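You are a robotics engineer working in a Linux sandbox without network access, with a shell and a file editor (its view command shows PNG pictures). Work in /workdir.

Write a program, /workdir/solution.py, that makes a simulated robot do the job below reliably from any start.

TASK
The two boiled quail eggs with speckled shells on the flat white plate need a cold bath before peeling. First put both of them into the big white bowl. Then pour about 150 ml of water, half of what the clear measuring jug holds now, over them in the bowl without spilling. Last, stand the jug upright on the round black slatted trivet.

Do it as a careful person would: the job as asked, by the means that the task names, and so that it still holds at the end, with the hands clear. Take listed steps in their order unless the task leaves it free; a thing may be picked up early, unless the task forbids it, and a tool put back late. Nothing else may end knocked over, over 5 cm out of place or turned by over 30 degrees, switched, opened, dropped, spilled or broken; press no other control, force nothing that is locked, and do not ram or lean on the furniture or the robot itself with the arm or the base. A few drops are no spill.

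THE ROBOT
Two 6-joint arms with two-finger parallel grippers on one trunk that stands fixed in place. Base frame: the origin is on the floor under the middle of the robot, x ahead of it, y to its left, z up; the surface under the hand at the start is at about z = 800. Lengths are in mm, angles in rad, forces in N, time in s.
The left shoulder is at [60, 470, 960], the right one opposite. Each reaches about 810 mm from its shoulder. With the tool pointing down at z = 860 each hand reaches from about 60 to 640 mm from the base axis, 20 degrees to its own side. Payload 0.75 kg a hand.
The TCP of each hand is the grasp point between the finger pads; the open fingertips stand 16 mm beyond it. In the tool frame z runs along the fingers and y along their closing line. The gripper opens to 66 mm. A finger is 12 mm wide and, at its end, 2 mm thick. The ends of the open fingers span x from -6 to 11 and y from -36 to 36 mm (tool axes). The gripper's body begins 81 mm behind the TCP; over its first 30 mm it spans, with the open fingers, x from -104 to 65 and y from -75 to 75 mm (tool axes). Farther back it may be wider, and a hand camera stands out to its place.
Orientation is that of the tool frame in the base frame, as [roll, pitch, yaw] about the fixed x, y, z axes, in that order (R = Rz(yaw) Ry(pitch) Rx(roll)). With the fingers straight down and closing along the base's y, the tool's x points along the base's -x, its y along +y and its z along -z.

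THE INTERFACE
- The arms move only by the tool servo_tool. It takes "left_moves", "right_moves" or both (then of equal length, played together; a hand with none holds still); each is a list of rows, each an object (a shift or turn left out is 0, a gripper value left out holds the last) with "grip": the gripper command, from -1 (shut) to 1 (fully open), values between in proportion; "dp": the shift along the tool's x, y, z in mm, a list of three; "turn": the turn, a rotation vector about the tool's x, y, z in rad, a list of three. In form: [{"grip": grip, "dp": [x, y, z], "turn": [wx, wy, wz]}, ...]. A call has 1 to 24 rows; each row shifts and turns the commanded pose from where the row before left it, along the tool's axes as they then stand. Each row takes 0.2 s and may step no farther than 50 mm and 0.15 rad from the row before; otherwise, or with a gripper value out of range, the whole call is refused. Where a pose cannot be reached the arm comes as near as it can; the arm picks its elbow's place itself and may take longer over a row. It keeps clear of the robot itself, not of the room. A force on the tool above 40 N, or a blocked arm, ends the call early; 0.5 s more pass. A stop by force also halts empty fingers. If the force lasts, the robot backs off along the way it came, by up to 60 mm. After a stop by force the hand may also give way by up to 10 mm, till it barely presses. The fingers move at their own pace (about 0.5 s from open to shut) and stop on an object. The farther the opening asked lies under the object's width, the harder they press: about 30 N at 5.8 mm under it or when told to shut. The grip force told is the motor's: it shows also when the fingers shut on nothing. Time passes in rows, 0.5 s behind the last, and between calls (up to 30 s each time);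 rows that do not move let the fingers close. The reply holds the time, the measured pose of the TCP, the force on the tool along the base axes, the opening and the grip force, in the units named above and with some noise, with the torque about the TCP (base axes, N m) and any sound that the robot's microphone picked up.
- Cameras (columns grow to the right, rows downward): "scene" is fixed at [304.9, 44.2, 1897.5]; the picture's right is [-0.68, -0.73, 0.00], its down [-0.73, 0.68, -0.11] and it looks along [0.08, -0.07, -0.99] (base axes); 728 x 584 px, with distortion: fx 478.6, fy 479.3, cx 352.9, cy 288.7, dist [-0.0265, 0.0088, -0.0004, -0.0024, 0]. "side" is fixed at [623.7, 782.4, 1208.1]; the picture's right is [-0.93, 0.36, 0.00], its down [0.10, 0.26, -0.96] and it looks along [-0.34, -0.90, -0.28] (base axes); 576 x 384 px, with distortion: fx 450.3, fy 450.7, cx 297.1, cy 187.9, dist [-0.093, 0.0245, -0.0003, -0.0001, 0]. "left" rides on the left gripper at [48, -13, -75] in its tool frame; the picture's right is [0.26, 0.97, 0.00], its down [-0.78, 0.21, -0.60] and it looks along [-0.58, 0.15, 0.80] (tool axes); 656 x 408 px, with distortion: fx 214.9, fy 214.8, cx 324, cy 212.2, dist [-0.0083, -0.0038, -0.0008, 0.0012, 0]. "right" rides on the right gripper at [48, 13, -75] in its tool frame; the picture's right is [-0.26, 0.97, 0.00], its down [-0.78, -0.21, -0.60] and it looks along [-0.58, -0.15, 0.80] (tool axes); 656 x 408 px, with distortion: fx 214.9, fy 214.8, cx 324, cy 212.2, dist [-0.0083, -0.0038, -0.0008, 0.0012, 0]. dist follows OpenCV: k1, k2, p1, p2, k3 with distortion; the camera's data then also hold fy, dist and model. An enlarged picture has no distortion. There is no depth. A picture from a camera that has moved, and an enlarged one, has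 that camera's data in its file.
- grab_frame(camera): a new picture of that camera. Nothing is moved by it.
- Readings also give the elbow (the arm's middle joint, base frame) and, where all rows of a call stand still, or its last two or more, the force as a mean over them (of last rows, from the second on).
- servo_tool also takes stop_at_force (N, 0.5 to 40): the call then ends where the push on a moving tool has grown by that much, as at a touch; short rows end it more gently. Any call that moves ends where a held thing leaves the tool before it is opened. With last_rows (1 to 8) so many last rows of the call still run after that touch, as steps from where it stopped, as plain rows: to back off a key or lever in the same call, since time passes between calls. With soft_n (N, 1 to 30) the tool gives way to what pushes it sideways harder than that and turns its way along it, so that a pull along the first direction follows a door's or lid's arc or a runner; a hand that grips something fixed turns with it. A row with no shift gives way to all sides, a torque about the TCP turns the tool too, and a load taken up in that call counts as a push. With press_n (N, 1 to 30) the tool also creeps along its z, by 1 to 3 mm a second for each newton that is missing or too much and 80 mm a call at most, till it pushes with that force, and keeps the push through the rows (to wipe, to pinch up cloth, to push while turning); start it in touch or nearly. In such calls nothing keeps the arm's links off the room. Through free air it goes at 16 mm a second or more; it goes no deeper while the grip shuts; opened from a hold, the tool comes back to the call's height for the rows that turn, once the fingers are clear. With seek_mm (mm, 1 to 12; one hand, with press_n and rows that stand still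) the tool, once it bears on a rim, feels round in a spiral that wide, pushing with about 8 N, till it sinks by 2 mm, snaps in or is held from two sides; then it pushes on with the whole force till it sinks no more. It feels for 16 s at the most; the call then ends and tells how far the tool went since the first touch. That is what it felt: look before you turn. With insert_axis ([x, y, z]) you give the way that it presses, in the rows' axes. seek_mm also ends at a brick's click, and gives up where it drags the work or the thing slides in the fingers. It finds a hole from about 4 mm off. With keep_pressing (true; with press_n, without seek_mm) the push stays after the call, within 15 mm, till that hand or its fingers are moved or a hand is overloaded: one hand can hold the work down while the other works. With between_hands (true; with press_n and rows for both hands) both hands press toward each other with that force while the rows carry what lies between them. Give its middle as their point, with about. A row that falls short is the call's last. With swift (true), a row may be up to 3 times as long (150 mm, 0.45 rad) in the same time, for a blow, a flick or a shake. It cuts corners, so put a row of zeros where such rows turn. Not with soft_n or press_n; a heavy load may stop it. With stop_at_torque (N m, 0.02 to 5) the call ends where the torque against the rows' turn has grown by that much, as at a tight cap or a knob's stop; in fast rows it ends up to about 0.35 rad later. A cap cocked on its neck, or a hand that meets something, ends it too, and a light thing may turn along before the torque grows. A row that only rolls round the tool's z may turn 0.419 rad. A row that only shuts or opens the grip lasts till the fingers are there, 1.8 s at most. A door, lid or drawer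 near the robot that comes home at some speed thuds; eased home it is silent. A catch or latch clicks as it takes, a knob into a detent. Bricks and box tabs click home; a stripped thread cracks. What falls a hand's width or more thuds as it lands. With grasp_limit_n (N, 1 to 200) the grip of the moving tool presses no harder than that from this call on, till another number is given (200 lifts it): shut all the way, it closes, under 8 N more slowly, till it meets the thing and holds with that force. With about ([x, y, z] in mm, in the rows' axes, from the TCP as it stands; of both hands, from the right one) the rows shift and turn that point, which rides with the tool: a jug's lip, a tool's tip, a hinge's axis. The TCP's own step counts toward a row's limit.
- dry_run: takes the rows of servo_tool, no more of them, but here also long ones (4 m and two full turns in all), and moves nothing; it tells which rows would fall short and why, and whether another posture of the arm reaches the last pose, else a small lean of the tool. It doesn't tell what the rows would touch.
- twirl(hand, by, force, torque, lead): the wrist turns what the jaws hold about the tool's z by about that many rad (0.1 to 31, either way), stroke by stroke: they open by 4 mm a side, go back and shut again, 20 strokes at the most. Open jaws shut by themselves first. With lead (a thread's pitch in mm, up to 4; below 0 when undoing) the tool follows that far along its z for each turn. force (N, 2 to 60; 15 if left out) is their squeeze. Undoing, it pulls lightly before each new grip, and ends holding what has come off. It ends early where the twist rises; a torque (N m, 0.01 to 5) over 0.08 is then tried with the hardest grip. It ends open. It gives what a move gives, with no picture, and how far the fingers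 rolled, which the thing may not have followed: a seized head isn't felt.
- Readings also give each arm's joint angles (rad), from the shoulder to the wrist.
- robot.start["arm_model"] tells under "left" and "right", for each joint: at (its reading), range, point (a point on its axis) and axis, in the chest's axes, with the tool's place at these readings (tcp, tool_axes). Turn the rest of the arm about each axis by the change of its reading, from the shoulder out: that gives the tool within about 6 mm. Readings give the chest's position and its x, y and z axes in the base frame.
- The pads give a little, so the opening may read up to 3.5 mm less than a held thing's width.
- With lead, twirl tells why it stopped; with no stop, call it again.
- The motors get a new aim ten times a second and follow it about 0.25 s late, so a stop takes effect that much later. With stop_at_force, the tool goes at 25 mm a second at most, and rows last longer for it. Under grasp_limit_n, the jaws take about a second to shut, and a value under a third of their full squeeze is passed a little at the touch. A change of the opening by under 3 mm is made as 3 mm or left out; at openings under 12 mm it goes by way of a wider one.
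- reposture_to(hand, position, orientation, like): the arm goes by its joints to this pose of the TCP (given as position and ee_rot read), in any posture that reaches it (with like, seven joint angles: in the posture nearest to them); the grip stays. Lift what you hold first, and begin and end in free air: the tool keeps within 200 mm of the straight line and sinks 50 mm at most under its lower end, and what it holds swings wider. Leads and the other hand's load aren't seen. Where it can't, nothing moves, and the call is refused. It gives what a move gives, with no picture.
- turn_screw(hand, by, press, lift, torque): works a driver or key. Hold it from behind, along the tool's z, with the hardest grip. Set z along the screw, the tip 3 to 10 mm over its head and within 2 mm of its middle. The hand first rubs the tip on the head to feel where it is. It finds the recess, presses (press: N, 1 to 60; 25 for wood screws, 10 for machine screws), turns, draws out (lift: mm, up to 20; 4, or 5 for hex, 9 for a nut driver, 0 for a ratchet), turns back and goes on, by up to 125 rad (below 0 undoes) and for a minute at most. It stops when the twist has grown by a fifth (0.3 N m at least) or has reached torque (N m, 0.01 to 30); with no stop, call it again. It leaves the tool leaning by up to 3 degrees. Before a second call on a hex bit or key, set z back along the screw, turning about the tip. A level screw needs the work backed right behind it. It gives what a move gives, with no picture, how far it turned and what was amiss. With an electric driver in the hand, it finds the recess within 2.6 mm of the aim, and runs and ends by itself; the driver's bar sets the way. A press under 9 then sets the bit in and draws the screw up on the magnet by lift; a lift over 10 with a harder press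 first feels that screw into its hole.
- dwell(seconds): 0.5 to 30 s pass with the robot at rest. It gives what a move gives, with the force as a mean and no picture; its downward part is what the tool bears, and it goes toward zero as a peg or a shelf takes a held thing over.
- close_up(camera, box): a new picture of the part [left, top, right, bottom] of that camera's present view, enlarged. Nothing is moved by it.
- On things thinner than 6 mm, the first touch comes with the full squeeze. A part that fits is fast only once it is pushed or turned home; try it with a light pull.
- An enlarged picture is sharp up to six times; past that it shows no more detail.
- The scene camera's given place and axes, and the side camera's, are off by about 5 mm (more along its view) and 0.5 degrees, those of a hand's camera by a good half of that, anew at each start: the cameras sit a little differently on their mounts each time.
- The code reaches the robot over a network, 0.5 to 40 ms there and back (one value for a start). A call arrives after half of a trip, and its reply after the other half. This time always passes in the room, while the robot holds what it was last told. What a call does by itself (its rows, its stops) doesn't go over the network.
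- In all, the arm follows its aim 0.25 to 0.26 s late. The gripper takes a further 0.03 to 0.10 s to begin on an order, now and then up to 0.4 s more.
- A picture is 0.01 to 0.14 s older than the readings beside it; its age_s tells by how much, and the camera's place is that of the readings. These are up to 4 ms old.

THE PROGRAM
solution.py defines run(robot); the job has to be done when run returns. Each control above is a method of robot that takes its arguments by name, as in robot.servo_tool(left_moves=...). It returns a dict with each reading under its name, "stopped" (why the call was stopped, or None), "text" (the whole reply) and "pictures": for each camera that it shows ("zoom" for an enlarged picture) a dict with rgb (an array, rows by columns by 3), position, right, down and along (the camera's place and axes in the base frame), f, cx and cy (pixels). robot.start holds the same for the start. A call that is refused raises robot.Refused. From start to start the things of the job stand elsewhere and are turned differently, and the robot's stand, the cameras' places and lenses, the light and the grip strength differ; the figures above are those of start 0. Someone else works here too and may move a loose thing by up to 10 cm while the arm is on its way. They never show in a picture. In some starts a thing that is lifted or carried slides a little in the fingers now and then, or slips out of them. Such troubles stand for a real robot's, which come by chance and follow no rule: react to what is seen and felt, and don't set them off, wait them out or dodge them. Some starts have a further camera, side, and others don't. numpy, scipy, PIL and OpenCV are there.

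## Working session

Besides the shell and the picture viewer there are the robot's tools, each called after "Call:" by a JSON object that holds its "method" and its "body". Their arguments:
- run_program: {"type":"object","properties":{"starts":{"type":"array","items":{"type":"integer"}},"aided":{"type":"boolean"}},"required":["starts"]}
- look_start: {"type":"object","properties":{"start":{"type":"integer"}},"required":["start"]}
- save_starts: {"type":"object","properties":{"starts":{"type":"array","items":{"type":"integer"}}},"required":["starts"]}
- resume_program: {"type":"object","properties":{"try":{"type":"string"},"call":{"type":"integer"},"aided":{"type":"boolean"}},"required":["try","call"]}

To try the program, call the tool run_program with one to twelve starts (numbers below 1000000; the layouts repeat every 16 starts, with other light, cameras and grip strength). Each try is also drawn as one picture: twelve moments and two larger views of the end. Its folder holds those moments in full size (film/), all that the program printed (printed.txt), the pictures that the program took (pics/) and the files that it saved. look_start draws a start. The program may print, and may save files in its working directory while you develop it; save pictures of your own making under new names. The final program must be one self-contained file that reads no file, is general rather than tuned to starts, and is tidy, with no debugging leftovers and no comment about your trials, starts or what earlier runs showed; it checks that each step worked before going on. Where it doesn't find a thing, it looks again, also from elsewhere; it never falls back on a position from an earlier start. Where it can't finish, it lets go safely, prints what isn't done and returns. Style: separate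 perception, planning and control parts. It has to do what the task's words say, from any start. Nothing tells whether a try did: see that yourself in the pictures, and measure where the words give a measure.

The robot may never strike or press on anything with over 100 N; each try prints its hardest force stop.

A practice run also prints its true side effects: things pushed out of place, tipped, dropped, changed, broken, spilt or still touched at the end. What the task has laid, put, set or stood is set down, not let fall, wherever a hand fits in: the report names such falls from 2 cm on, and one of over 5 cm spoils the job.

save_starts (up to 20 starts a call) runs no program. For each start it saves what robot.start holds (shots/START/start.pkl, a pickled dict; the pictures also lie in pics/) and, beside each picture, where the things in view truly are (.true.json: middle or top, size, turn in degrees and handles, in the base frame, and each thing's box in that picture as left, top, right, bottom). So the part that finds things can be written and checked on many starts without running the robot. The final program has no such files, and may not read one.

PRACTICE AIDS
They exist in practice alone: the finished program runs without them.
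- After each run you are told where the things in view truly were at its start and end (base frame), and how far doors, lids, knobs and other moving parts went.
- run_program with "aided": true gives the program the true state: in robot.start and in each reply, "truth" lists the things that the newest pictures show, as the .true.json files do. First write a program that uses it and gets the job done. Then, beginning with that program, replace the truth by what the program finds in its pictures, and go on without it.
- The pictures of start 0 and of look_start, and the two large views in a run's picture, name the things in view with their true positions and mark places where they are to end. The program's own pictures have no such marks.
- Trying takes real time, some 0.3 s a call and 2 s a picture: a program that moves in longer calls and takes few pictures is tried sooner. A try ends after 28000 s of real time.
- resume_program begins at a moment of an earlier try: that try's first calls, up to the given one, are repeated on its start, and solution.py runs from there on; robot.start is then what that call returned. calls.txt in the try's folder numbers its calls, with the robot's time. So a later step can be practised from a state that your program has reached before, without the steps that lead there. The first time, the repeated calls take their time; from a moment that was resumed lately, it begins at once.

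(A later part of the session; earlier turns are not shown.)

```bash
cd /workdir/dev; tail -n +415 src/20_perception.py; cat src/30_planning.py | head -300
```

```text
JUG_KINDS, HANDLE_CURVES = JUG_TOP_KINDS + 8 * ('drop',), slice(1, 6)


def sight_jug(view, tcp, jug, level, afresh):
    """The hand's error and the water's level from the hand's picture of the jug; or None.

    Unless it is asked to search afresh, it takes the error to be small.
    """
    def curves(values):
        return jug_curves(np.linalg.inv(hand_error(values, tcp)) @ jug, view.eye, values[6])

    shifts = likely_shifts(view, jug_curves(jug, view.eye, level), JUG_KINDS, 27) if afresh else [np.zeros(3)]
    spread = np.r_[HAND_SPREAD / (2 if afresh else 10), 3]
    fit = max((fit_curves(view, curves, JUG_KINDS, (*shift, 0, 0, 0, level), spread, (6, 4, 3, 2, 2), 0.8, 0.04)
               for shift in shifts), key=lambda fit: fit.hits.sum())
    if fit.in_view() < 0.25 or fit.matched() < 0.5 or fit.matched(HANDLE_CURVES) < 0.4:
        return None
    return hand_error(fit.values, tcp), fit.values[6]


def finger_points(opening, side):
    """Points on one finger's edges in the tool frame."""
    sections = ((16, 6, 0, 2), (0, 11, 1, 10), (-20, 19, 3, 20), (-40, 27, 5, 27), (-60, 24, 6, 28), (-80, 20, 6, 28))
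    return np.array([(2 + x, side * (opening / 2 + y), z)
                     for z, width, inner, outer in sections for x in (-width, width) for y in (inner, outer)], float)


# ---------------------------------------------------------------------------------------------
# Planning
# ---------------------------------------------------------------------------------------------

def wrist_of(poses):
    return poses[..., :3, 3] - HAND_LENGTH * poses[..., :3, 2]


def joints_for(hand, poses):
    """Joint angles for each pose, elbow up and wrist bent forward; out of reach the arm is straight."""
    wrist = wrist_of(poses) - SHOULDERS[hand]
    reach = np.linalg.norm(wrist, axis=-1)

    def corner(a, b, opposite):
        return np.arccos(np.clip((a * a + b * b - opposite * opposite) / (2 * a * b), -1, 1))

    waist = bearing(wrist)
    shoulder = np.arccos(wrist[..., 2] / reach) - corner(UPPER_ARM, reach, FOREARM) - ELBOW_BEND
    elbow = np.pi - corner(UPPER_ARM, FOREARM, reach) + ELBOW_BEND
    forearm = rot('z', waist) @ rot('y', shoulder + elbow - np.pi / 2)
    m = np.swapaxes(forearm, -1, -2) @ poses[..., :3, :3] @ rot('y', -np.pi / 2)
    return np.stack([waist, shoulder, elbow, np.arctan2(m[..., 1, 0], -m[..., 2, 0]),
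                     np.arccos(np.clip(m[..., 0, 0], -1, 1)), np.arctan2(m[..., 0, 1], m[..., 0, 2])], -1)


def within_reach(hand, frame, reach=FULL_REACH):
    """The pose, drawn toward the shoulder if the wrist would be farther from it than `reach`."""
    wrist = wrist_of(frame) - SHOULDERS[hand]
    return shifted(frame, wrist * min(0.0, reach / np.linalg.norm(wrist) - 1))


def elbow_for(hand, joints):
    lean = joints[..., 1:2] + ELBOW_BEND
    return SHOULDERS[hand] + UPPER_ARM * (np.sin(lean) * direction(joints[..., 0]) + np.cos(lean) * UP)


def pose_for(hand, joints):
    forearm = rot('z', joints[0]) @ rot('y', joints[1] + joints[2] - np.pi / 2)
    axes = forearm @ rot('x', joints[3]) @ rot('y', joints[4]) @ rot('x', joints[5]) @ rot('y', np.pi / 2)
    return pose(elbow_for(hand, joints) + FOREARM * forearm[:, 0] + HAND_LENGTH * axes[:, 2], axes)


def arm_balls(hand, poses):
    """Centres and radii of balls that cover the wrist, the forearm and the upper arm."""
    wrist, elbow = wrist_of(poses), elbow_for(hand, joints_for(hand, poses))
    chains = [(poses[:, :3, 3] - 125 * poses[:, :3, 2], wrist, 3), (wrist, elbow, 7), (elbow, SHOULDERS[hand], 6)]
    centres = np.stack([a + t * (b - a) for a, b, n in chains for t in np.arange(n) / n], 1)
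    return centres, np.full(centres.shape[1], 34.0)


def hand_points(hand, opening):
    """Points on the gripper's surface in the tool frame."""
    side = 1 if hand == 'right' else -1
    grid = itertools.product
    rail = [*grid((-20, 0, 20), np.linspace(-75, 75, 9), [-81]), *grid((-32, 32), np.linspace(-75, 75, 9), (-92, -104))]
    camera = [(x, 13 * side + y, z) for (x, z), y in grid([(44, -84), (58, -71), (66, -84), (52, -96)], (-12, 12))]
    mount = [(x, y, z) for (x, z), y in grid([(-97, -100), (-104, -124), (-78, -108), (-58, -116), (-64, -142)], (-22, 0, 22))]
    return np.vstack([finger_points(opening, -1), finger_points(opening, 1), rail, camera, mount])


def jug_points():
    """Points on the jug's surface in its own frame."""
    rings = [circle(h * UP, np.interp(h, [0, JUG_HEIGHT], [JUG_BASE_RADIUS, JUG_RADIUS]), 16)
             for h in np.linspace(0, JUG_HEIGHT, 6)]
    handle = list(itertools.product([-HANDLE_RADIUS - 5], (-11, 11), (35, 60, 85, 110, 130)))
    return np.vstack([*rings, handle, LIP])


def post(radius, top):
    return [(0, top), (radius, top), (radius + 1, COUNTER)]


def obstacles(world, with_jug=True):
    """The round things that stand about, each as its axis and its profile."""
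    things = [(world.bowl, BOWL_PROFILE), (world.plate, PLATE_PROFILE)]
    things += [(cup, post(CUP_RADIUS + 1, CUP_RIM + 2)) for cup in world.cups]
    if with_jug and world.jug is not None:
        things.append((world.jug[:3, 3], post(JUG_RADIUS + SPOUT_LENGTH, world.jug[2, 3] + JUG_HEIGHT)))
        things.append((world.jug[:3, 3] - 82 * world.jug[:3, 0], post(22, world.jug[2, 3] + JUG_HEIGHT - 8)))
    return [thing for thing in things if thing[0] is not None]


def gap_to(points, things):
    """For each point, the distance to the nearest of the things; below zero inside one."""
    gap = np.full(points.shape[:-1], np.inf)
    for axis, profile in things:
        corners = np.array(profile, float)
        radius = span(points, axis)
        near = (radius < corners[-1, 0] + 80) & (points[..., 2] < corners[:, 1].max() + 80)
        flat = np.stack([radius[near], points[..., 2][near]], -1)[:, None]
        start, edge = corners[:-1], np.diff(corners, axis=0)
        along = np.clip(((flat - start) * edge).sum(-1) / (edge * edge).sum(-1), 0, 1)
        distance = np.linalg.norm(flat - start - along[..., None] * edge, axis=-1).min(-1)
        inside = flat[:, 0, 1] < np.interp(flat[:, 0, 0], *corners.T, right=-np.inf)
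        gap[near] = np.minimum(gap[near], np.where(inside, -distance, distance))
    return gap


def clearance(hand, poses, carried, things):
    """The least distance of the arm, and of points `carried` in its tool frame, from the things and the robot."""
    points = transform(poses, carried)
    balls, radii = arm_balls(hand, poses)
    stand = np.maximum(points[..., 0] - STAND_FRONT, points[..., 2] - STAND_TOP)
    bases = [(shoulder, post(85, 1010)) for shoulder in SHOULDERS.values()]
    bases.append((park_pose(OTHER_HAND[hand])[:3, 3], post(125, 1400)))
    upper_arm = np.linalg.norm(points[:, :, None] - balls[:, None, -6:], axis=-1) - 45
    return min(gap_to(points, things + bases).min(), (gap_to(balls, things) - radii).min(), stand.min(), upper_arm.min())


def strain(hand, poses):
    """0 for a way on which the arm is at ease, more near its limits, infinite past them."""
    poses = np.asarray(poses)
    joints = joints_for(hand, poses)
    reach = np.linalg.norm(wrist_of(poses) - SHOULDERS[hand], axis=-1)
    margins = [(592 - reach.max()) / 40, (1.17 - joints[:, 1].max()) / 0.1, (2.95 - joints[:, 2].max()) / 0.25,
               (joints[:, 4].min() - 0.2) / 0.3, (2.12 - joints[:, 4].max()) / 0.15,
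               (2.95 - abs(joints[:, [3, 5]]).max()) / 0.3, (2.4 - abs(joints[:, 0]).max()) / 0.3]
    if len(poses) > 1 and abs(np.diff(joints, axis=0)).max() > 1.5:
        return np.inf
    return sum(shortfall(margin) for margin in margins)


def overload(hand, poses, payload, weight, strength):
    """Cost of raising the shoulder, along a way, against more than its strength; `payload` is in the tool frame."""
    poses = np.asarray(poses)
    joints = joints_for(hand, poses)
    places = (elbow_for(hand, joints), wrist_of(poses), poses[:, :3, 3], transform(poses, payload)[:, 0])
    levers = [((place - SHOULDERS[hand]) * direction(joints[:, 0])).sum(-1) / 1000 for place in places]
    excess = np.maximum(np.dot((*ARM_WEIGHTS, weight), levers) - strength, 0)
    return 30 * np.maximum(-np.diff(joints[:, 1]), 0) @ excess[1:]


def shortfall(margin):
    return np.inf if margin < 0 else (1 - min(margin, 1)) ** 2


def way_cost(hand, poses, carried, things, least=6.0):
    cost = strain(hand, poses)
    if np.isfinite(cost):
        cost += 2 * shortfall((clearance(hand, np.asarray(poses), carried, things) - least) / 22)
    return cost


def cheapest(options):
    """The (cost, choice) pairs that can be done, the best first."""
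    return sorted((option for option in options if np.isfinite(option[0])), key=lambda option: option[0])


def park_pose(hand):
    """Folded back over the robot's stand, out of the overhead camera's way."""
    waist = 1.66 if hand == 'right' else -1.66
    return pose(at_height(SHOULDERS[hand] + 290 * direction(waist), 1130), pointing_down(waist))


def lookout_poses(hand):
    """Poses from which a hand's camera overlooks its side of the counter."""
    headings = np.array([0.3, 0.75, 1.2]) * (1 if hand == 'right' else -1)
    return [pose(at_height(SHOULDERS[hand] + 380 * direction(heading), 1100), pointing_down(heading, 0.1)) for heading in headings]


def joint_way(hand, start, goal, carried, things):
    """Poses of an even move of all joints, arched upward as far as the things below need; or None."""
    first, last = joints_for(hand, np.array([start, goal]))
    least = min(25, clearance(hand, np.array([start, goal]), carried, things) - 1)
    count = int(max(abs(last - first) / (0.07, 0.07, 0.07, 0.12, 0.1, 0.12))) + 3
    for arch in (0.0, 0.15, 0.3, 0.5):
        poses = [pose_for(hand, first + t * (last - first) - np.sin(np.pi * t) * arch * np.eye(6)[1])
                 for t in np.linspace(0, 1, count)[1:]]
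        if clearance(hand, np.array(poses), carried, things) >= least:
            return poses
    return None


EGG_IN_TOOL = np.array([2.0, 0.0, 8.5])
EGG_OPENING, EGG_RELEASE, EGG_SQUEEZE = 44.0, 38.0, 5.0
EGG_CARRY_HEIGHT = 950.0


def egg_pose(centre, heading, pitch, spin=0.0):
    axes = pointing_down(heading, pitch) @ rot('z', spin)
    return pose(centre - axes @ EGG_IN_TOOL, axes)


def over(frame, height):
    return shifted(frame, (height - frame[2, 3]) * UP)


def look_from(hand, low, rim):
    """The pose, above `low` or nearer to a dish, from which the hand's camera takes in the dish's rim."""
    place = at_height(nearer_to(low[:3, 3], rim, 50), max(EGG_CARRY_HEIGHT, rim[2] + 115))
    return within_reach(hand, pose(place, low[:3, :3]), EASY_REACH + 8)


def egg_way_cost(world, hand, low, opening, others):
    """Cost of going straight down to a pose at which the fingertips are just above what an egg lies on."""
    if not np.isfinite(strain(hand, [low])):
        return np.inf
    high = within_reach(hand, over(low, EGG_CARRY_HEIGHT), EASY_REACH)
    poses, points = np.array([high, *line(high, low, 40)]), hand_points(hand, opening)
    tips = points[:, 2] > -1
    cost = way_cost(hand, poses, points[~tips], obstacles(world), least=7)
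    gap = gap_to(transform(low, points[tips]), obstacles(world)).min()
    nearest = gap_to(transform(low, points), [(egg.centre, post(16, egg.centre[2] + 12)) for egg in others]).min()
    return cost + 2 * shortfall((gap + 6) / 10) + 2 * shortfall((nearest + 3) / 14)


def egg_pick_options(world, hand, egg):
    """Ways to pinch an egg across its width, as (heading, pitch)."""
    others = [other for other in world.eggs if other is not egg]
    options = []
    for flip, skew, pitch in itertools.product((0, np.pi), (0, -0.3, 0.3, -0.6, 0.6), (0, -0.25, 0.25, 0.38, 0.5)):
        heading = egg.yaw + flip + skew
        cost = egg_way_cost(world, hand, egg_pose(egg.centre, heading, pitch), EGG_OPENING, others)
        options.append((cost + 3 * skew ** 2 + 2 * abs(pitch), (heading, pitch)))
    return cheapest(options)


def egg_place_options(world, hand):
    """Poses at which a held egg lies on the bowl's floor, beside the middle and clear of an egg already there.

    A bowl at the edge of the reach calls for a finer search, with the hand spun and the egg just above the floor.
    """
    others = [egg for egg in world.eggs if world.in_bowl(egg)]
    middle = at_height(world.bowl, BOWL_FLOOR + EGG_WIDTH / 2)
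    outward = bearing(middle - SHOULDERS[hand])

    def option(side, radius, turn, pitch, spin, gap):
        spot = middle + radius * direction(outward + side) + gap * UP
        low = egg_pose(spot, outward + turn, pitch, spin)
        cost = 2 * shortfall((min((span(spot, egg.centre) for egg in others), default=np.inf) - 28) / 16)
        cost += egg_way_cost(world, hand, low, EGG_RELEASE, others) if np.isfinite(cost) else 0
        return cost + 0.3 * abs(turn) + pitch + 0.2 * abs(np.cos(side)) + 0.3 * abs(spin) + gap / 10, low

    plain = itertools.product(angles(8), [23], (0, -0.5, 0.5), (0, 0.25, 0.45, 0.6), [0], [0])
    fine = itertools.product(angles(12), (20, 32), [0], (0.15, 0.25, 0.35, 0.45, 0.55), (0, -0.7, 0.7), (0, 7))
    options = cheapest(itertools.starmap(option, plain))
    return options if options and options[0][0] < 1.5 else cheapest([*options, *itertools.starmap(option, fine)])


def relay_spots(world):
    """Where an egg can lie on the way, as (price, centre): on the plate or, if need be, on the counter beside it."""
    beside = [spot for gap in (48, 85) for spot in circle(at_height(world.plate, COUNTER + EGG_WIDTH / 2), PLATE_RADIUS + gap, 24)]
    return ([(0.0, spot) for spot in circle(at_height(world.plate, PLATE_FLOOR + EGG_WIDTH / 2), 42, 12)]
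            + [(2.0, spot) for spot in beside if world.is_free(spot, 40)])


def egg_relay_options(world, hand):
    """Poses at which a hand can lay an egg down so that the other hand can take it to the bowl."""
    other = OTHER_HAND[hand]
    options = []
    for place_cost, _ in egg_place_options(world, other)[:1]:
        for price, spot in relay_spots(world):
            yaw = bearing(spot - SHOULDERS[other])
            for pick_cost, _ in egg_pick_options(world, other, Egg(spot, yaw))[:1]:
                for low in (egg_pose(spot, heading, 0.0) for heading in (yaw, yaw + np.pi)):
                    cost = egg_way_cost(world, hand, low, EGG_RELEASE, world.eggs)
                    options.append((price + place_cost + pick_cost + cost, low))
    return cheapest(options)


@dataclass
class EggMove:
    """Which hand takes which egg how and, if it can't reach the bowl, where it leaves the egg for the other hand."""
    hand: str
    egg: Egg
    heading: float
    pitch: float
    relay: np.ndarray = None


def plan_egg(world, relay_price=2.5):
    """The easiest next move of an egg toward the bowl; or None."""
    picks = [(cost, EggMove(hand, egg, *pick)) for hand in SHOULDERS for egg in world.eggs if not world.in_bowl(egg)
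             for cost, pick in egg_pick_options(world, hand, egg)[:1]]
    places = {hand: egg_place_options(world, hand)[:1] for hand in SHOULDERS}
    options = cheapest((cost + more, move) for cost, move in picks for more, _ in places[move.hand])
    if not options or options[0][0] > relay_price:
        for cost, move in picks:
            rest = replace(world, eggs=[egg for egg in world.eggs if egg is not move.egg])
            options += [(cost + more + relay_price, replace(move, relay=low)) for more, low in egg_relay_options(rest, move.hand)[:1]]
    return cheapest(options)[0][1] if options else None


@dataclass(frozen=True)
class HandleGrasp:
    """A pinch across the thickness of the jug's handle, from one side and slantwise from above."""
    hand: str
    side: int
    pitch: float
    skew: float = 0.0
    flip: bool = True

    OPENING = 28.0

    def in_jug(self, sag=0.0):
        """The tool's pose in the jug's frame, when the jug has sagged by `sag` toward its spout."""
        axes = pointing_down(self.side * np.pi / 2 + self.skew, self.pitch) @ rot('z', np.pi * self.flip)
        return pose(np.array([-HANDLE_RADIUS, 0, PINCH_HEIGHT]) - 2 * axes[:, 2], rot('y', -sag) @ axes)

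    def approach(self, jug):
```

```bash
cd /workdir/dev; tail -n +301 src/30_planning.py
```

```text
        """The poses above the jug, at the start of the last stretch, and at the pinch."""
        pinch = jug @ self.in_jug()
        ready = shifted(pinch, -62 * pinch[:3, 2])
        return [shifted(ready, (50 if self.flip else 90) * UP), ready, pinch]

    def viewpoint(self, world):
        """Where to look at the jug from; a camera under the fingers needs a little more distance, if there is room."""
        above = self.approach(world.jug)[0]
        away = 55 * UP - 70 * direction(bearing(above[:3, 2]))
        for share in () if self.flip else (1.0, 0.6):
            way = line(above, shifted(above, share * away))
            if way_cost(self.hand, way, hand_points(self.hand, self.OPENING), obstacles(world)) < 1.5:
                return way[-1]
        return above

    def price(self):
        return abs(self.pitch - 0.98) * 3 + abs(self.skew) * 6

    def effort(self, poses, filling, strength):
        """Cost to the shoulder of taking the jug through the poses."""
        middle = transform(np.linalg.inv(self.in_jug(SAG)), 45 * UP)
        return overload(self.hand, poses, middle, JUG_WEIGHT[filling], strength)

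    def load(self, sag):
        """Points of the gripper and of the jug in it, in the tool frame."""
        return np.vstack([hand_points(self.hand, HANDLE_THICKNESS), transform(np.linalg.inv(self.in_jug(sag)), jug_points())])


SAG = 0.09
CARRY_HEIGHT = 935.0
DRY_TILT, STEEPEST_TILT, POURED_PER_RAD = 0.9, 1.36, 1000.0
HANDLE_GRASPS = [HandleGrasp(*choice) for choice in
                 itertools.product(SHOULDERS, (-1, 1), (0.87, 0.96, 1.08), (0.0, -0.12, 0.12), (False, True))]


def pouring_pose(target, heading, tilt):
    """The jug's pose at a tilt, with its lip just short of the target and its wall clear of the bowl's rim."""
    slope = tilt + 0.14
    height = BOWL_RIM + 36 * np.cos(tilt) ** 0.5 + min(146 * np.cos(slope), 100 / np.tan(slope))
    axes = rot('z', heading) @ rot('y', tilt)
    return pose(at_height(target - 20 * direction(heading), height) - axes @ LIP, axes)


def swing(hand, start, goal, long_way=False):
    """Poses that carry a jug upright from `start` to `goal`; it rises early and sinks late."""
    shoulder = SHOULDERS[hand]
    a, b = wrist_of(start) - shoulder, wrist_of(goal) - shoulder
    waist = wrap(bearing(b) - bearing(a))
    change = goal[:3, :3] @ start[:3, :3].T
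    spin = wrap(bearing(change[:, 0]) - waist)
    spin = waist + spin - long_way * np.sign(spin) * 2 * np.pi
    rest = rotation_vector(start[:3, :3].T @ rot('z', -spin) @ goal[:3, :3])
    count = int(max(np.linalg.norm(b - a) / 25, abs(spin) / 0.12)) + 2
    poses = []
    for t in np.linspace(0, 1, count):
        axes = rot('z', t * spin) @ start[:3, :3] @ rotation(t * rest)
        rise = t ** 4 if b[2] < a[2] else 1 - (1 - t) ** 4
        radius = (1 - t) * np.hypot(*a[:2]) + t * np.hypot(*b[:2])
        wrist = shoulder + radius * direction(bearing(a) + t * waist) + (a[2] + rise * (b[2] - a[2])) * UP
        poses.append(pose(wrist + HAND_LENGTH * axes[:, 2], axes))
    return poses


def carry_way(world, grasp, start, goal):
    """The better way round for a held jug, as (cost, poses)."""
    things, load = obstacles(world, with_jug=False), grasp.load(SAG)
    for long_way in (False, True):
        poses = swing(grasp.hand, start, goal, long_way)
        cost = way_cost(grasp.hand, poses, load, things, least=10)
        if np.isfinite(cost):
            return 0.3 * cost + 0.01 * len(poses), poses
    return np.inf, None


def lifted(grasp, jug, height=CARRY_HEIGHT):
    return shifted(jug, (height - jug[2, 3]) * UP) @ grasp.in_jug(SAG)


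def rest_cost(world, grasp, jug, height, taking):
    """Cost of taking the jug from a pose, or leaving it there, by way of a height straight above it."""
    above, ready, pinch = grasp.approach(jug)
    away = above if taking else shifted(ready, 40 * UP)
    empty = [away, *line(away, ready, 45), *line(ready, pinch, 20)]
    loaded = [pinch, *line(pinch, lifted(grasp, jug, height), 45)]
    if not np.isfinite(strain(grasp.hand, empty + loaded)):
        return np.inf
    things = obstacles(world, with_jug=False)
    return max(way_cost(grasp.hand, empty, hand_points(grasp.hand, grasp.OPENING), things),
               way_cost(grasp.hand, loaded, grasp.load(0), things))


def pour_options(world, grasp, eye, strength):
    """Headings from which the jug can be tipped over the bowl while the water stays in view of `eye`."""
    things, load, held = obstacles(world, with_jug=False), grasp.load(SAG), grasp.in_jug(SAG)
    shore = circle(at_height(world.bowl, BOWL_FLOOR + 15), 70, 24)
    options = []
    for heading in angles(24):
        poses = np.array([pouring_pose(world.bowl, heading, tilt) @ held for tilt in np.linspace(0, 1.35, 10)])
        cost = way_cost(grasp.hand, poses, load, things, least=8)
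        if np.isfinite(cost):
            balls, radii = arm_balls(grasp.hand, poses[-2:-1])
            gripper = transform(poses[-2], hand_points(grasp.hand, HANDLE_THICKNESS))
            seen = in_sight(eye, shore, np.vstack([balls[0], gripper]), np.r_[radii, np.full(len(gripper), 14.0)])
            cost += grasp.effort(poses, 'full', strength) + grasp.effort(poses[::-1], 'half', strength)
            options.append((cost + 3 * shortfall((seen.mean() - 0.35) / 0.55), heading))
    return cheapest(options)


def in_sight(eye, points, centres, radii):
    """Which of the points are not hidden from the eye by any of the balls."""
    rays = points - eye
    rays /= np.linalg.norm(rays, axis=-1, keepdims=True)
    return (np.linalg.norm(np.cross((centres - eye)[None], rays[:, None]), axis=-1) > radii).all(1)


def trivet_options(world, grasp):
    """Poses on the trivet at which the jug can be left, each with the height to come in at."""
    inward = direction(bearing(SHOULDERS[grasp.hand] - world.trivet))
    options = []
    for yaw, offset in itertools.product(angles(36), (0.0, 16.0)):
        jug = pose(world.trivet + offset * inward, rot('z', yaw))
        if np.isfinite(strain(grasp.hand, [jug @ grasp.in_jug()])):
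            for height, price in ((CARRY_HEIGHT, 0.0), (TRIVET_TOP + 55, 0.1)):
                options.append((rest_cost(world, grasp, jug, height, False) + price + offset / 25, (jug, height)))
    return cheapest(options)


def stopping_places(world):
    """Where the jug can be stood down on the way: where it is, and on the free counter between there and the bowl."""
    here = world.jug[:3, 3]
    turns = bearing(here - world.bowl) + np.array([-0.2, 0.0, 0.2])
    beside = at_height(world.bowl, COUNTER) + (BOWL_RADIUS + JUG_RADIUS + 28) * direction(turns)
    return [here] + [place for place in beside
                     if 30 < span(place, here) < 160 and place[0] < here[0] + 20 and world.is_free(place, JUG_RADIUS)]


@dataclass
class Leg:
    """One spell of holding the jug: how it is held, the heading to pour at (or None) and where it is left."""
    grasp: HandleGrasp
    heading: float
    rest: np.ndarray
    height: float


class JugPlanner:
    """Finds the way to pour and to bring the jug to the trivet.

    Where no one grasp serves for all of it, the jug is turned and stood down on the way for a new grasp.
    Each search gives (cost, leg), and `full` tells whether the water is still to be poured.
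    """
    NONE, STOP_PRICE = (np.inf, None), 2.2

    def __init__(self, world, eye, strength):
        self.world, self.strength = world, strength
        self.stops = [pose(place, rot('z', yaw)) for place in stopping_places(world) for yaw in angles(24)]
        self.pours = cache(lambda grasp: pour_options(world, grasp, eye, strength)[:8])
        self.trivet_rests = cache(lambda grasp: trivet_options(world, grasp))
        self.after_stop = cache(lambda stop, full: self.take(self.stops[stop], full, self.to_trivet, 8.0)[0])

    def plan(self, full):
        """The next leg for a jug that stands."""
        return self.with_stop_if_need_be(self.take(self.world.jug, full, self.to_trivet, np.inf),
                                         lambda bound: self.take(self.world.jug, full, self.to_stop, bound))

    def plan_on(self, grasp, start, full):
        """The rest of the leg for a jug that is held."""
        return self.with_stop_if_need_be(self.to_trivet(grasp, start, full, np.inf),
                                         lambda bound: self.to_stop(grasp, start, full, bound))

    def with_stop_if_need_be(self, direct, search):
        return direct if direct[0] < self.STOP_PRICE + 1 else min(direct, search(direct[0]), key=lambda found: found[0])

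    def take(self, jug, full, onward, bound):
        best = self.NONE
        for cost, grasp in cheapest((rest_cost(self.world, grasp, jug, CARRY_HEIGHT, True) + grasp.price(), grasp)
                                    for grasp in HANDLE_GRASPS):
            top = lifted(grasp, jug)
            cost += self.effort(grasp, line(jug @ grasp.in_jug(), top), full)
            if cost < bound - 0.3:
                more, leg = onward(grasp, top, full, bound - cost)
                if cost + more < bound:
                    best, bound = (cost + more, leg), cost + more
        return best

    def to_trivet(self, grasp, start, full, bound):
        return self.route(grasp, start, full, full, self.trivet_rests(grasp), bound)

    def to_stop(self, grasp, start, full, bound):
        best = self.NONE
        costs = cheapest((rest_cost(self.world, grasp, stop, CARRY_HEIGHT, False) + self.STOP_PRICE
                          + span(stop[:3, 3], self.world.jug[:3, 3]) / 200, index) for index, stop in enumerate(self.stops))
        for pour in (True, False) if full else (False,):
            if not pour or self.pours(grasp):
                rests = cheapest((cost + self.after_stop(index, full and not pour), (self.stops[index], CARRY_HEIGHT))
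                                 for cost, index in costs if cost < bound - 0.5)
                best = min(best, self.route(grasp, start, full, pour, rests, bound), key=lambda found: found[0])
                bound = min(bound, best[0])
        return best

    def route(self, grasp, start, full, pour, rests, bound):
        """The best way under `bound` from the tool pose `start`, by a pour if asked, to one of the rests."""
        best = self.NONE
        if not rests or rests[0][0] >= bound:
            return best
        for cost, heading in self.pours(grasp) if pour else [(0.0, None)]:
            via = start
            if pour and cost + rests[0][0] < bound:
                via = pouring_pose(self.world.bowl, heading, 0.0) @ grasp.in_jug(SAG)
                cost += self.carrying(grasp, start, via, full)
            for price, (rest, height) in rests[:30]:
                if cost + price >= bound - 0.2:
                    break
                total = cost + price + self.carrying(grasp, via, lifted(grasp, rest, height), full and not pour)
                if total < bound:
                    best, bound = (total, Leg(grasp, heading, rest, height)), total
        return best

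    def carrying(self, grasp, start, goal, full):
        cost, poses = carry_way(self.world, grasp, start, goal)
        return cost + self.effort(grasp, poses, full) if poses else cost

    def effort(self, grasp, poses, full):
        return grasp.effort(poses, 'full' if full else 'half', self.strength)
```

```bash
cd /workdir/dev; head -290 src/40_control.py
```

```text
# ---------------------------------------------------------------------------------------------
# Control
# ---------------------------------------------------------------------------------------------

class Trouble(Exception):
    """A step did not go as planned; the robot has to look again before it goes on."""


class Camera:
    """Takes pictures and finds the things of the job in them."""

    def __init__(self, robot, name, put_right=lambda view: view):
        self.robot, self.name, self.put_right = robot, name, put_right
        self.view = View(robot.start['pictures'][name])

    def look(self):
        self.view = self.put_right(View(self.robot.grab_frame(camera=self.name)['pictures'][self.name]))
        return self.view

    def zoom(self, centre, radius):
        box = self.view.box_around(circle(centre, radius, 16))
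        return self.put_right(View(self.robot.close_up(camera=self.name, box=box)['pictures']['zoom']))

    def trivet(self, last_seen):
        guesses = itertools.chain([] if last_seen is None else [last_seen], trivet_guesses(self.view))
        found = (fit_trivet(self.zoom(guess, 125), guess) for guess in guesses)
        return next((trivet for trivet in found if trivet is not None), None)

    def jug(self, trivet):
        for guess in jug_guesses(self.view):
            if trivet is not None and span(guess, trivet) < TRIVET_RADIUS:
                guess = level_with(self.view, guess, TRIVET_TOP + JUG_HEIGHT)
            jug = fit_jug(self.zoom(guess, 115), guess)
            if jug is not None:
                return jug
        return None

    def eggs(self, world):
        """The eggs in the bowl, on the plate and, if some are still missing, on the counter nearby."""
        eggs = []
        for dish, floor, radius in ((world.bowl, BOWL_FLOOR, 70), (world.plate, PLATE_FLOOR, 88)):
            if dish is not None:
                middle = at_height(dish, floor + EGG_WIDTH / 2)
                eggs += find_eggs(self.zoom(middle, 110), middle, radius)
        if len(eggs) < EGG_COUNT and world.plate is not None:
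            for guess in loose_egg_guesses(self.view, world.plate):
                if gap_to(guess[None], obstacles(world))[0] > -25:
                    eggs += find_eggs(self.zoom(guess, 80), guess, 25)[:1]
        return eggs[:EGG_COUNT]

    def fill_in(self, world, before, with_eggs):
        """Adds to the world what it still lacks and a new picture shows; tells whether it is complete."""
        view = self.look()
        if world.bowl is None:
            world.bowl = find_white_disc(view, BOWL_RADIUS, BOWL_RIM)
        if world.plate is None:
            world.plate = find_white_disc(view, PLATE_RADIUS, PLATE_RIM)
        if world.trivet is None:
            world.trivet = self.trivet(before.trivet)
        if world.jug is None:
            world.jug = self.jug(world.trivet)
        if not world.cups:
            world.cups = [cup for cup in find_cups(view) if world.jug is None or span(cup, world.jug[:3, 3]) > 80]
        if with_eggs and len(world.eggs) < EGG_COUNT:
            world.eggs += [egg for egg in self.eggs(world) if all(span(egg.centre, known.centre) > 22 for known in world.eggs)]
        return world.is_laid_out() and (not with_eggs or len(world.eggs) >= EGG_COUNT)


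class Arm:
    """One arm.

    Goals are true poses; `error` (from the hand's camera) and `lag` (from the readings) turn them into commands.
    While the fingers are shut, `taken_at` is the pose at which they took hold; `grasp` is how they hold the jug.
    """

    def __init__(self, robot, hand):
        self.robot, self.hand = robot, hand
        self.camera = Camera(robot, hand, self.put_right)
        self.note(robot.start)
        self.command = self.reading
        self.error, self.lag = np.zeros(6), np.zeros(6)
        self.taken_at, self.grasp, self.stalls = None, None, 0

    def note(self, reply):
        axes = Rotation.from_euler('xyz', reply[self.hand + '_ee_rot']).as_matrix()
        self.reading = pose(reply[self.hand + '_position'], axes)
        self.opening = reply[self.hand + '_grip_width']

    @property
    def pose(self):
        """Where the tool is believed to be."""
        return plus(self.reading, self.error)

    @property
    def tcp(self):
        return self.pose[:3, 3]

    @property
    def jug(self):
        """Where a jug that is held is believed to be."""
        return self.pose @ np.linalg.inv(self.grasp.in_jug(SAG))

    def put_right(self, view):
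        """A picture of the hand's camera with the fingers blanked out, and from where the hand is believed to be."""
        for side in (-1, 1):
            view.hide(transform(self.reading, finger_points(self.opening, side)[:-4]))
        view.move(self.pose @ np.linalg.inv(self.reading))
        return view

    def correct(self, motion):
        """Takes over an error that the hand's last picture has shown."""
        self.error = difference(motion @ self.pose, self.reading)
        self.camera.view.move(motion)

    def sight_dish(self, centre, radius):
        """Corrects the hand by a look at a dish; tells whether the dish was there."""
        motion = sight_dish(self.camera.look(), self.tcp, centre, radius)
        if motion is not None:
            self.correct(motion)
        return motion is not None

    def send(self, rows, **options):
        reply = self.robot.servo_tool(**{self.hand + '_moves': rows}, **options)
        self.note(reply)
        if reply['stopped'] or 'out of reach' in reply['text']:
            self.command, self.lag = self.reading, np.zeros(6)
            self.stalls += self.holds_handle()
            raise Trouble(f'the {self.hand} arm ' + ('was stopped' if reply['stopped'] else 'has fallen short'))

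    def follow(self, goals, step=40.0, turn=0.13):
        """Moves through the poses, at most `step` and `turn` a row."""
        commands = [self.command]
        for goal in goals:
            commands += line(commands[-1], within_reach(self.hand, plus(plus(goal, -self.error), self.lag)), step, turn)
        moves = [np.linalg.inv(a) @ b for a, b in zip(commands, commands[1:])]
        rows = [{'dp': move[:3, 3].tolist(), 'turn': rotation_vector(move[:3, :3]).tolist()} for move in moves]
        for first in range(0, len(rows), 24):
            self.send(rows[first:first + 24])
        self.command = commands[-1]

    def miss(self, goal):
        return difference(goal, self.pose)

    def take_up(self, goal, gain=0.8):
        """Adds to later commands what the soft joints have left the tool short of the goal."""
        limit = np.array([22, 22, 26, 0.09, 0.09, 0.09])
        self.lag = np.clip(self.lag + gain * self.miss(goal), -limit, limit)

    def reach(self, goal, step=15.0, stages=1, tries=1):
        """Goes straight to the goal in stages, making up for the lag after each, and tries again while it is off."""
        length = np.linalg.norm(goal[:3, 3] - self.tcp)
        for stage in line(self.pose, goal, length / stages + 1e-3, np.inf)[:-1] + tries * [goal]:
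            self.follow([stage], step, 0.07)
            off = np.linalg.norm(self.miss(stage)[:3])
            self.take_up(stage)
            if stage is goal and off < 2.5:
                break

    def rise(self, goal, step=20.0):
        """Goes up; the lag then lies the other way than on the way down."""
        self.lag = np.r_[max(self.lag[2], 8.0) * UP, 0, 0, 0]
        self.reach(goal, step)

    def rise_to(self, height):
        if self.tcp[2] < height - 18:
            self.rise(within_reach(self.hand, over(self.pose, height), EASY_REACH))

    def travel(self, goal, world, step=48.0):
        """Takes the hand through free air to a pose, from higher up if there is no way otherwise."""
        for height in (EGG_CARRY_HEIGHT, 1040, 1120):
            self.rise_to(height)
            way = joint_way(self.hand, self.command, goal, hand_points(self.hand, self.opening + 10), obstacles(world))
            if way is not None:
                self.error, self.lag = np.zeros(6), np.zeros(6)
                return self.follow(way, step, 0.145)
        raise Trouble(f'the {self.hand} arm has no free way')

    def open_to(self, opening):
        self.taken_at = None
        self.send([{'grip': 2 * opening / FULL_OPENING - 1}])

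    def close(self, force):
        self.taken_at = self.pose
        self.send([{'grip': -1.0}], grasp_limit_n=force)
        self.wait(0.5)

    def wait(self, seconds):
        self.note(self.robot.dwell(seconds=seconds))

    def holds_egg(self):
        return self.taken_at is not None and self.grasp is None and 18 < self.opening < 38

    def holds_handle(self):
        return self.taken_at is not None and self.grasp is not None and 5 < self.opening < 17


class Job:
    """Looks, takes the next step, and looks again, until all is done."""

    def __init__(self, robot):
        self.arms = {hand: Arm(robot, hand) for hand in SHOULDERS}
        self.overhead = Camera(robot, 'scene')
        self.world = World()
        self.content = jug_content(USUAL_LEVEL)
        self.poured, self.blind_tilt = 0.0, DRY_TILT + 0.26
        self.troubles = Counter()

    @property
    def wanted(self):
        """Midway between the amount that the task names and half of what the jug was seen to hold."""
        return (PORTION + np.clip(self.content / 2, 0.85 * PORTION, 1.15 * PORTION)) / 2

    def eggs_are_in(self):
        return self.poured > 0 or sum(map(self.world.in_bowl, self.world.eggs)) >= EGG_COUNT

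    def needs_water(self):
        return self.poured < self.wanted - 15

    def jug_is_on_trivet(self):
        world = self.world
        return world.jug is not None and world.trivet is not None and span(world.jug[:3, 3], world.trivet) < 32

    def undone(self):
        steps = {'the eggs are not both in the bowl': self.world.bowl is None or not self.eggs_are_in(),
                 'the water is not poured': self.needs_water(),
                 'the jug is not on the trivet': not self.jug_is_on_trivet()}
        return [step for step, is_open in steps.items() if is_open]

    def do(self):
        """Goes on until all is done, or until the same trouble keeps coming back."""
        for _ in range(16):
            try:
                self.put_back()
                self.survey()
                if not self.undone():
                    break
                self.move_jug() if self.eggs_are_in() else self.move_egg()
            except Trouble as trouble:
                self.note(trouble)
            if max(self.troubles.values(), default=0) > 4:
                break
        with suppress(Trouble):
            self.put_back()
            self.park()

    def note(self, trouble):
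        print(f'Looking again, because {trouble}.')
        self.troubles[str(trouble)] += 1

    def put_back(self):
        """Returns what a hand still holds to where it was taken."""
        for arm in self.arms.values():
            if arm.holds_egg():
                self.put_egg_back(arm)
            elif arm.holds_handle():
                self.put_jug_back(arm)

    # Looking

    def park(self):
        for arm in self.arms.values():
            if np.linalg.norm(arm.reading[:3, 3] - park_pose(arm.hand)[:3, 3]) > 30:
                arm.travel(park_pose(arm.hand), self.world)

    def vantage_points(self, world):
        """The overhead camera, twice, and then each hand's camera from above the counter."""
        yield from 2 * [self.overhead]
        for arm in self.arms.values():
            arm.open_to(FULL_OPENING)
            for lookout in lookout_poses(arm.hand):
                arm.travel(lookout, world)
                if world.dish_near(arm.tcp):
                    arm.sight_dish(*world.dish_near(arm.tcp))
                yield arm.camera
            self.park()

    def survey(self):
        """Finds everything anew, with the hands out of the way."""
        self.park()
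        world = World()
        for camera in self.vantage_points(world):
            if camera.fill_in(world, self.world, with_eggs=not self.poured):
                break
        self.world = world
        self.park()
        if not world.is_laid_out():
            raise Trouble('not everything could be found')
        if self.poured:
            self.measure_water()
```

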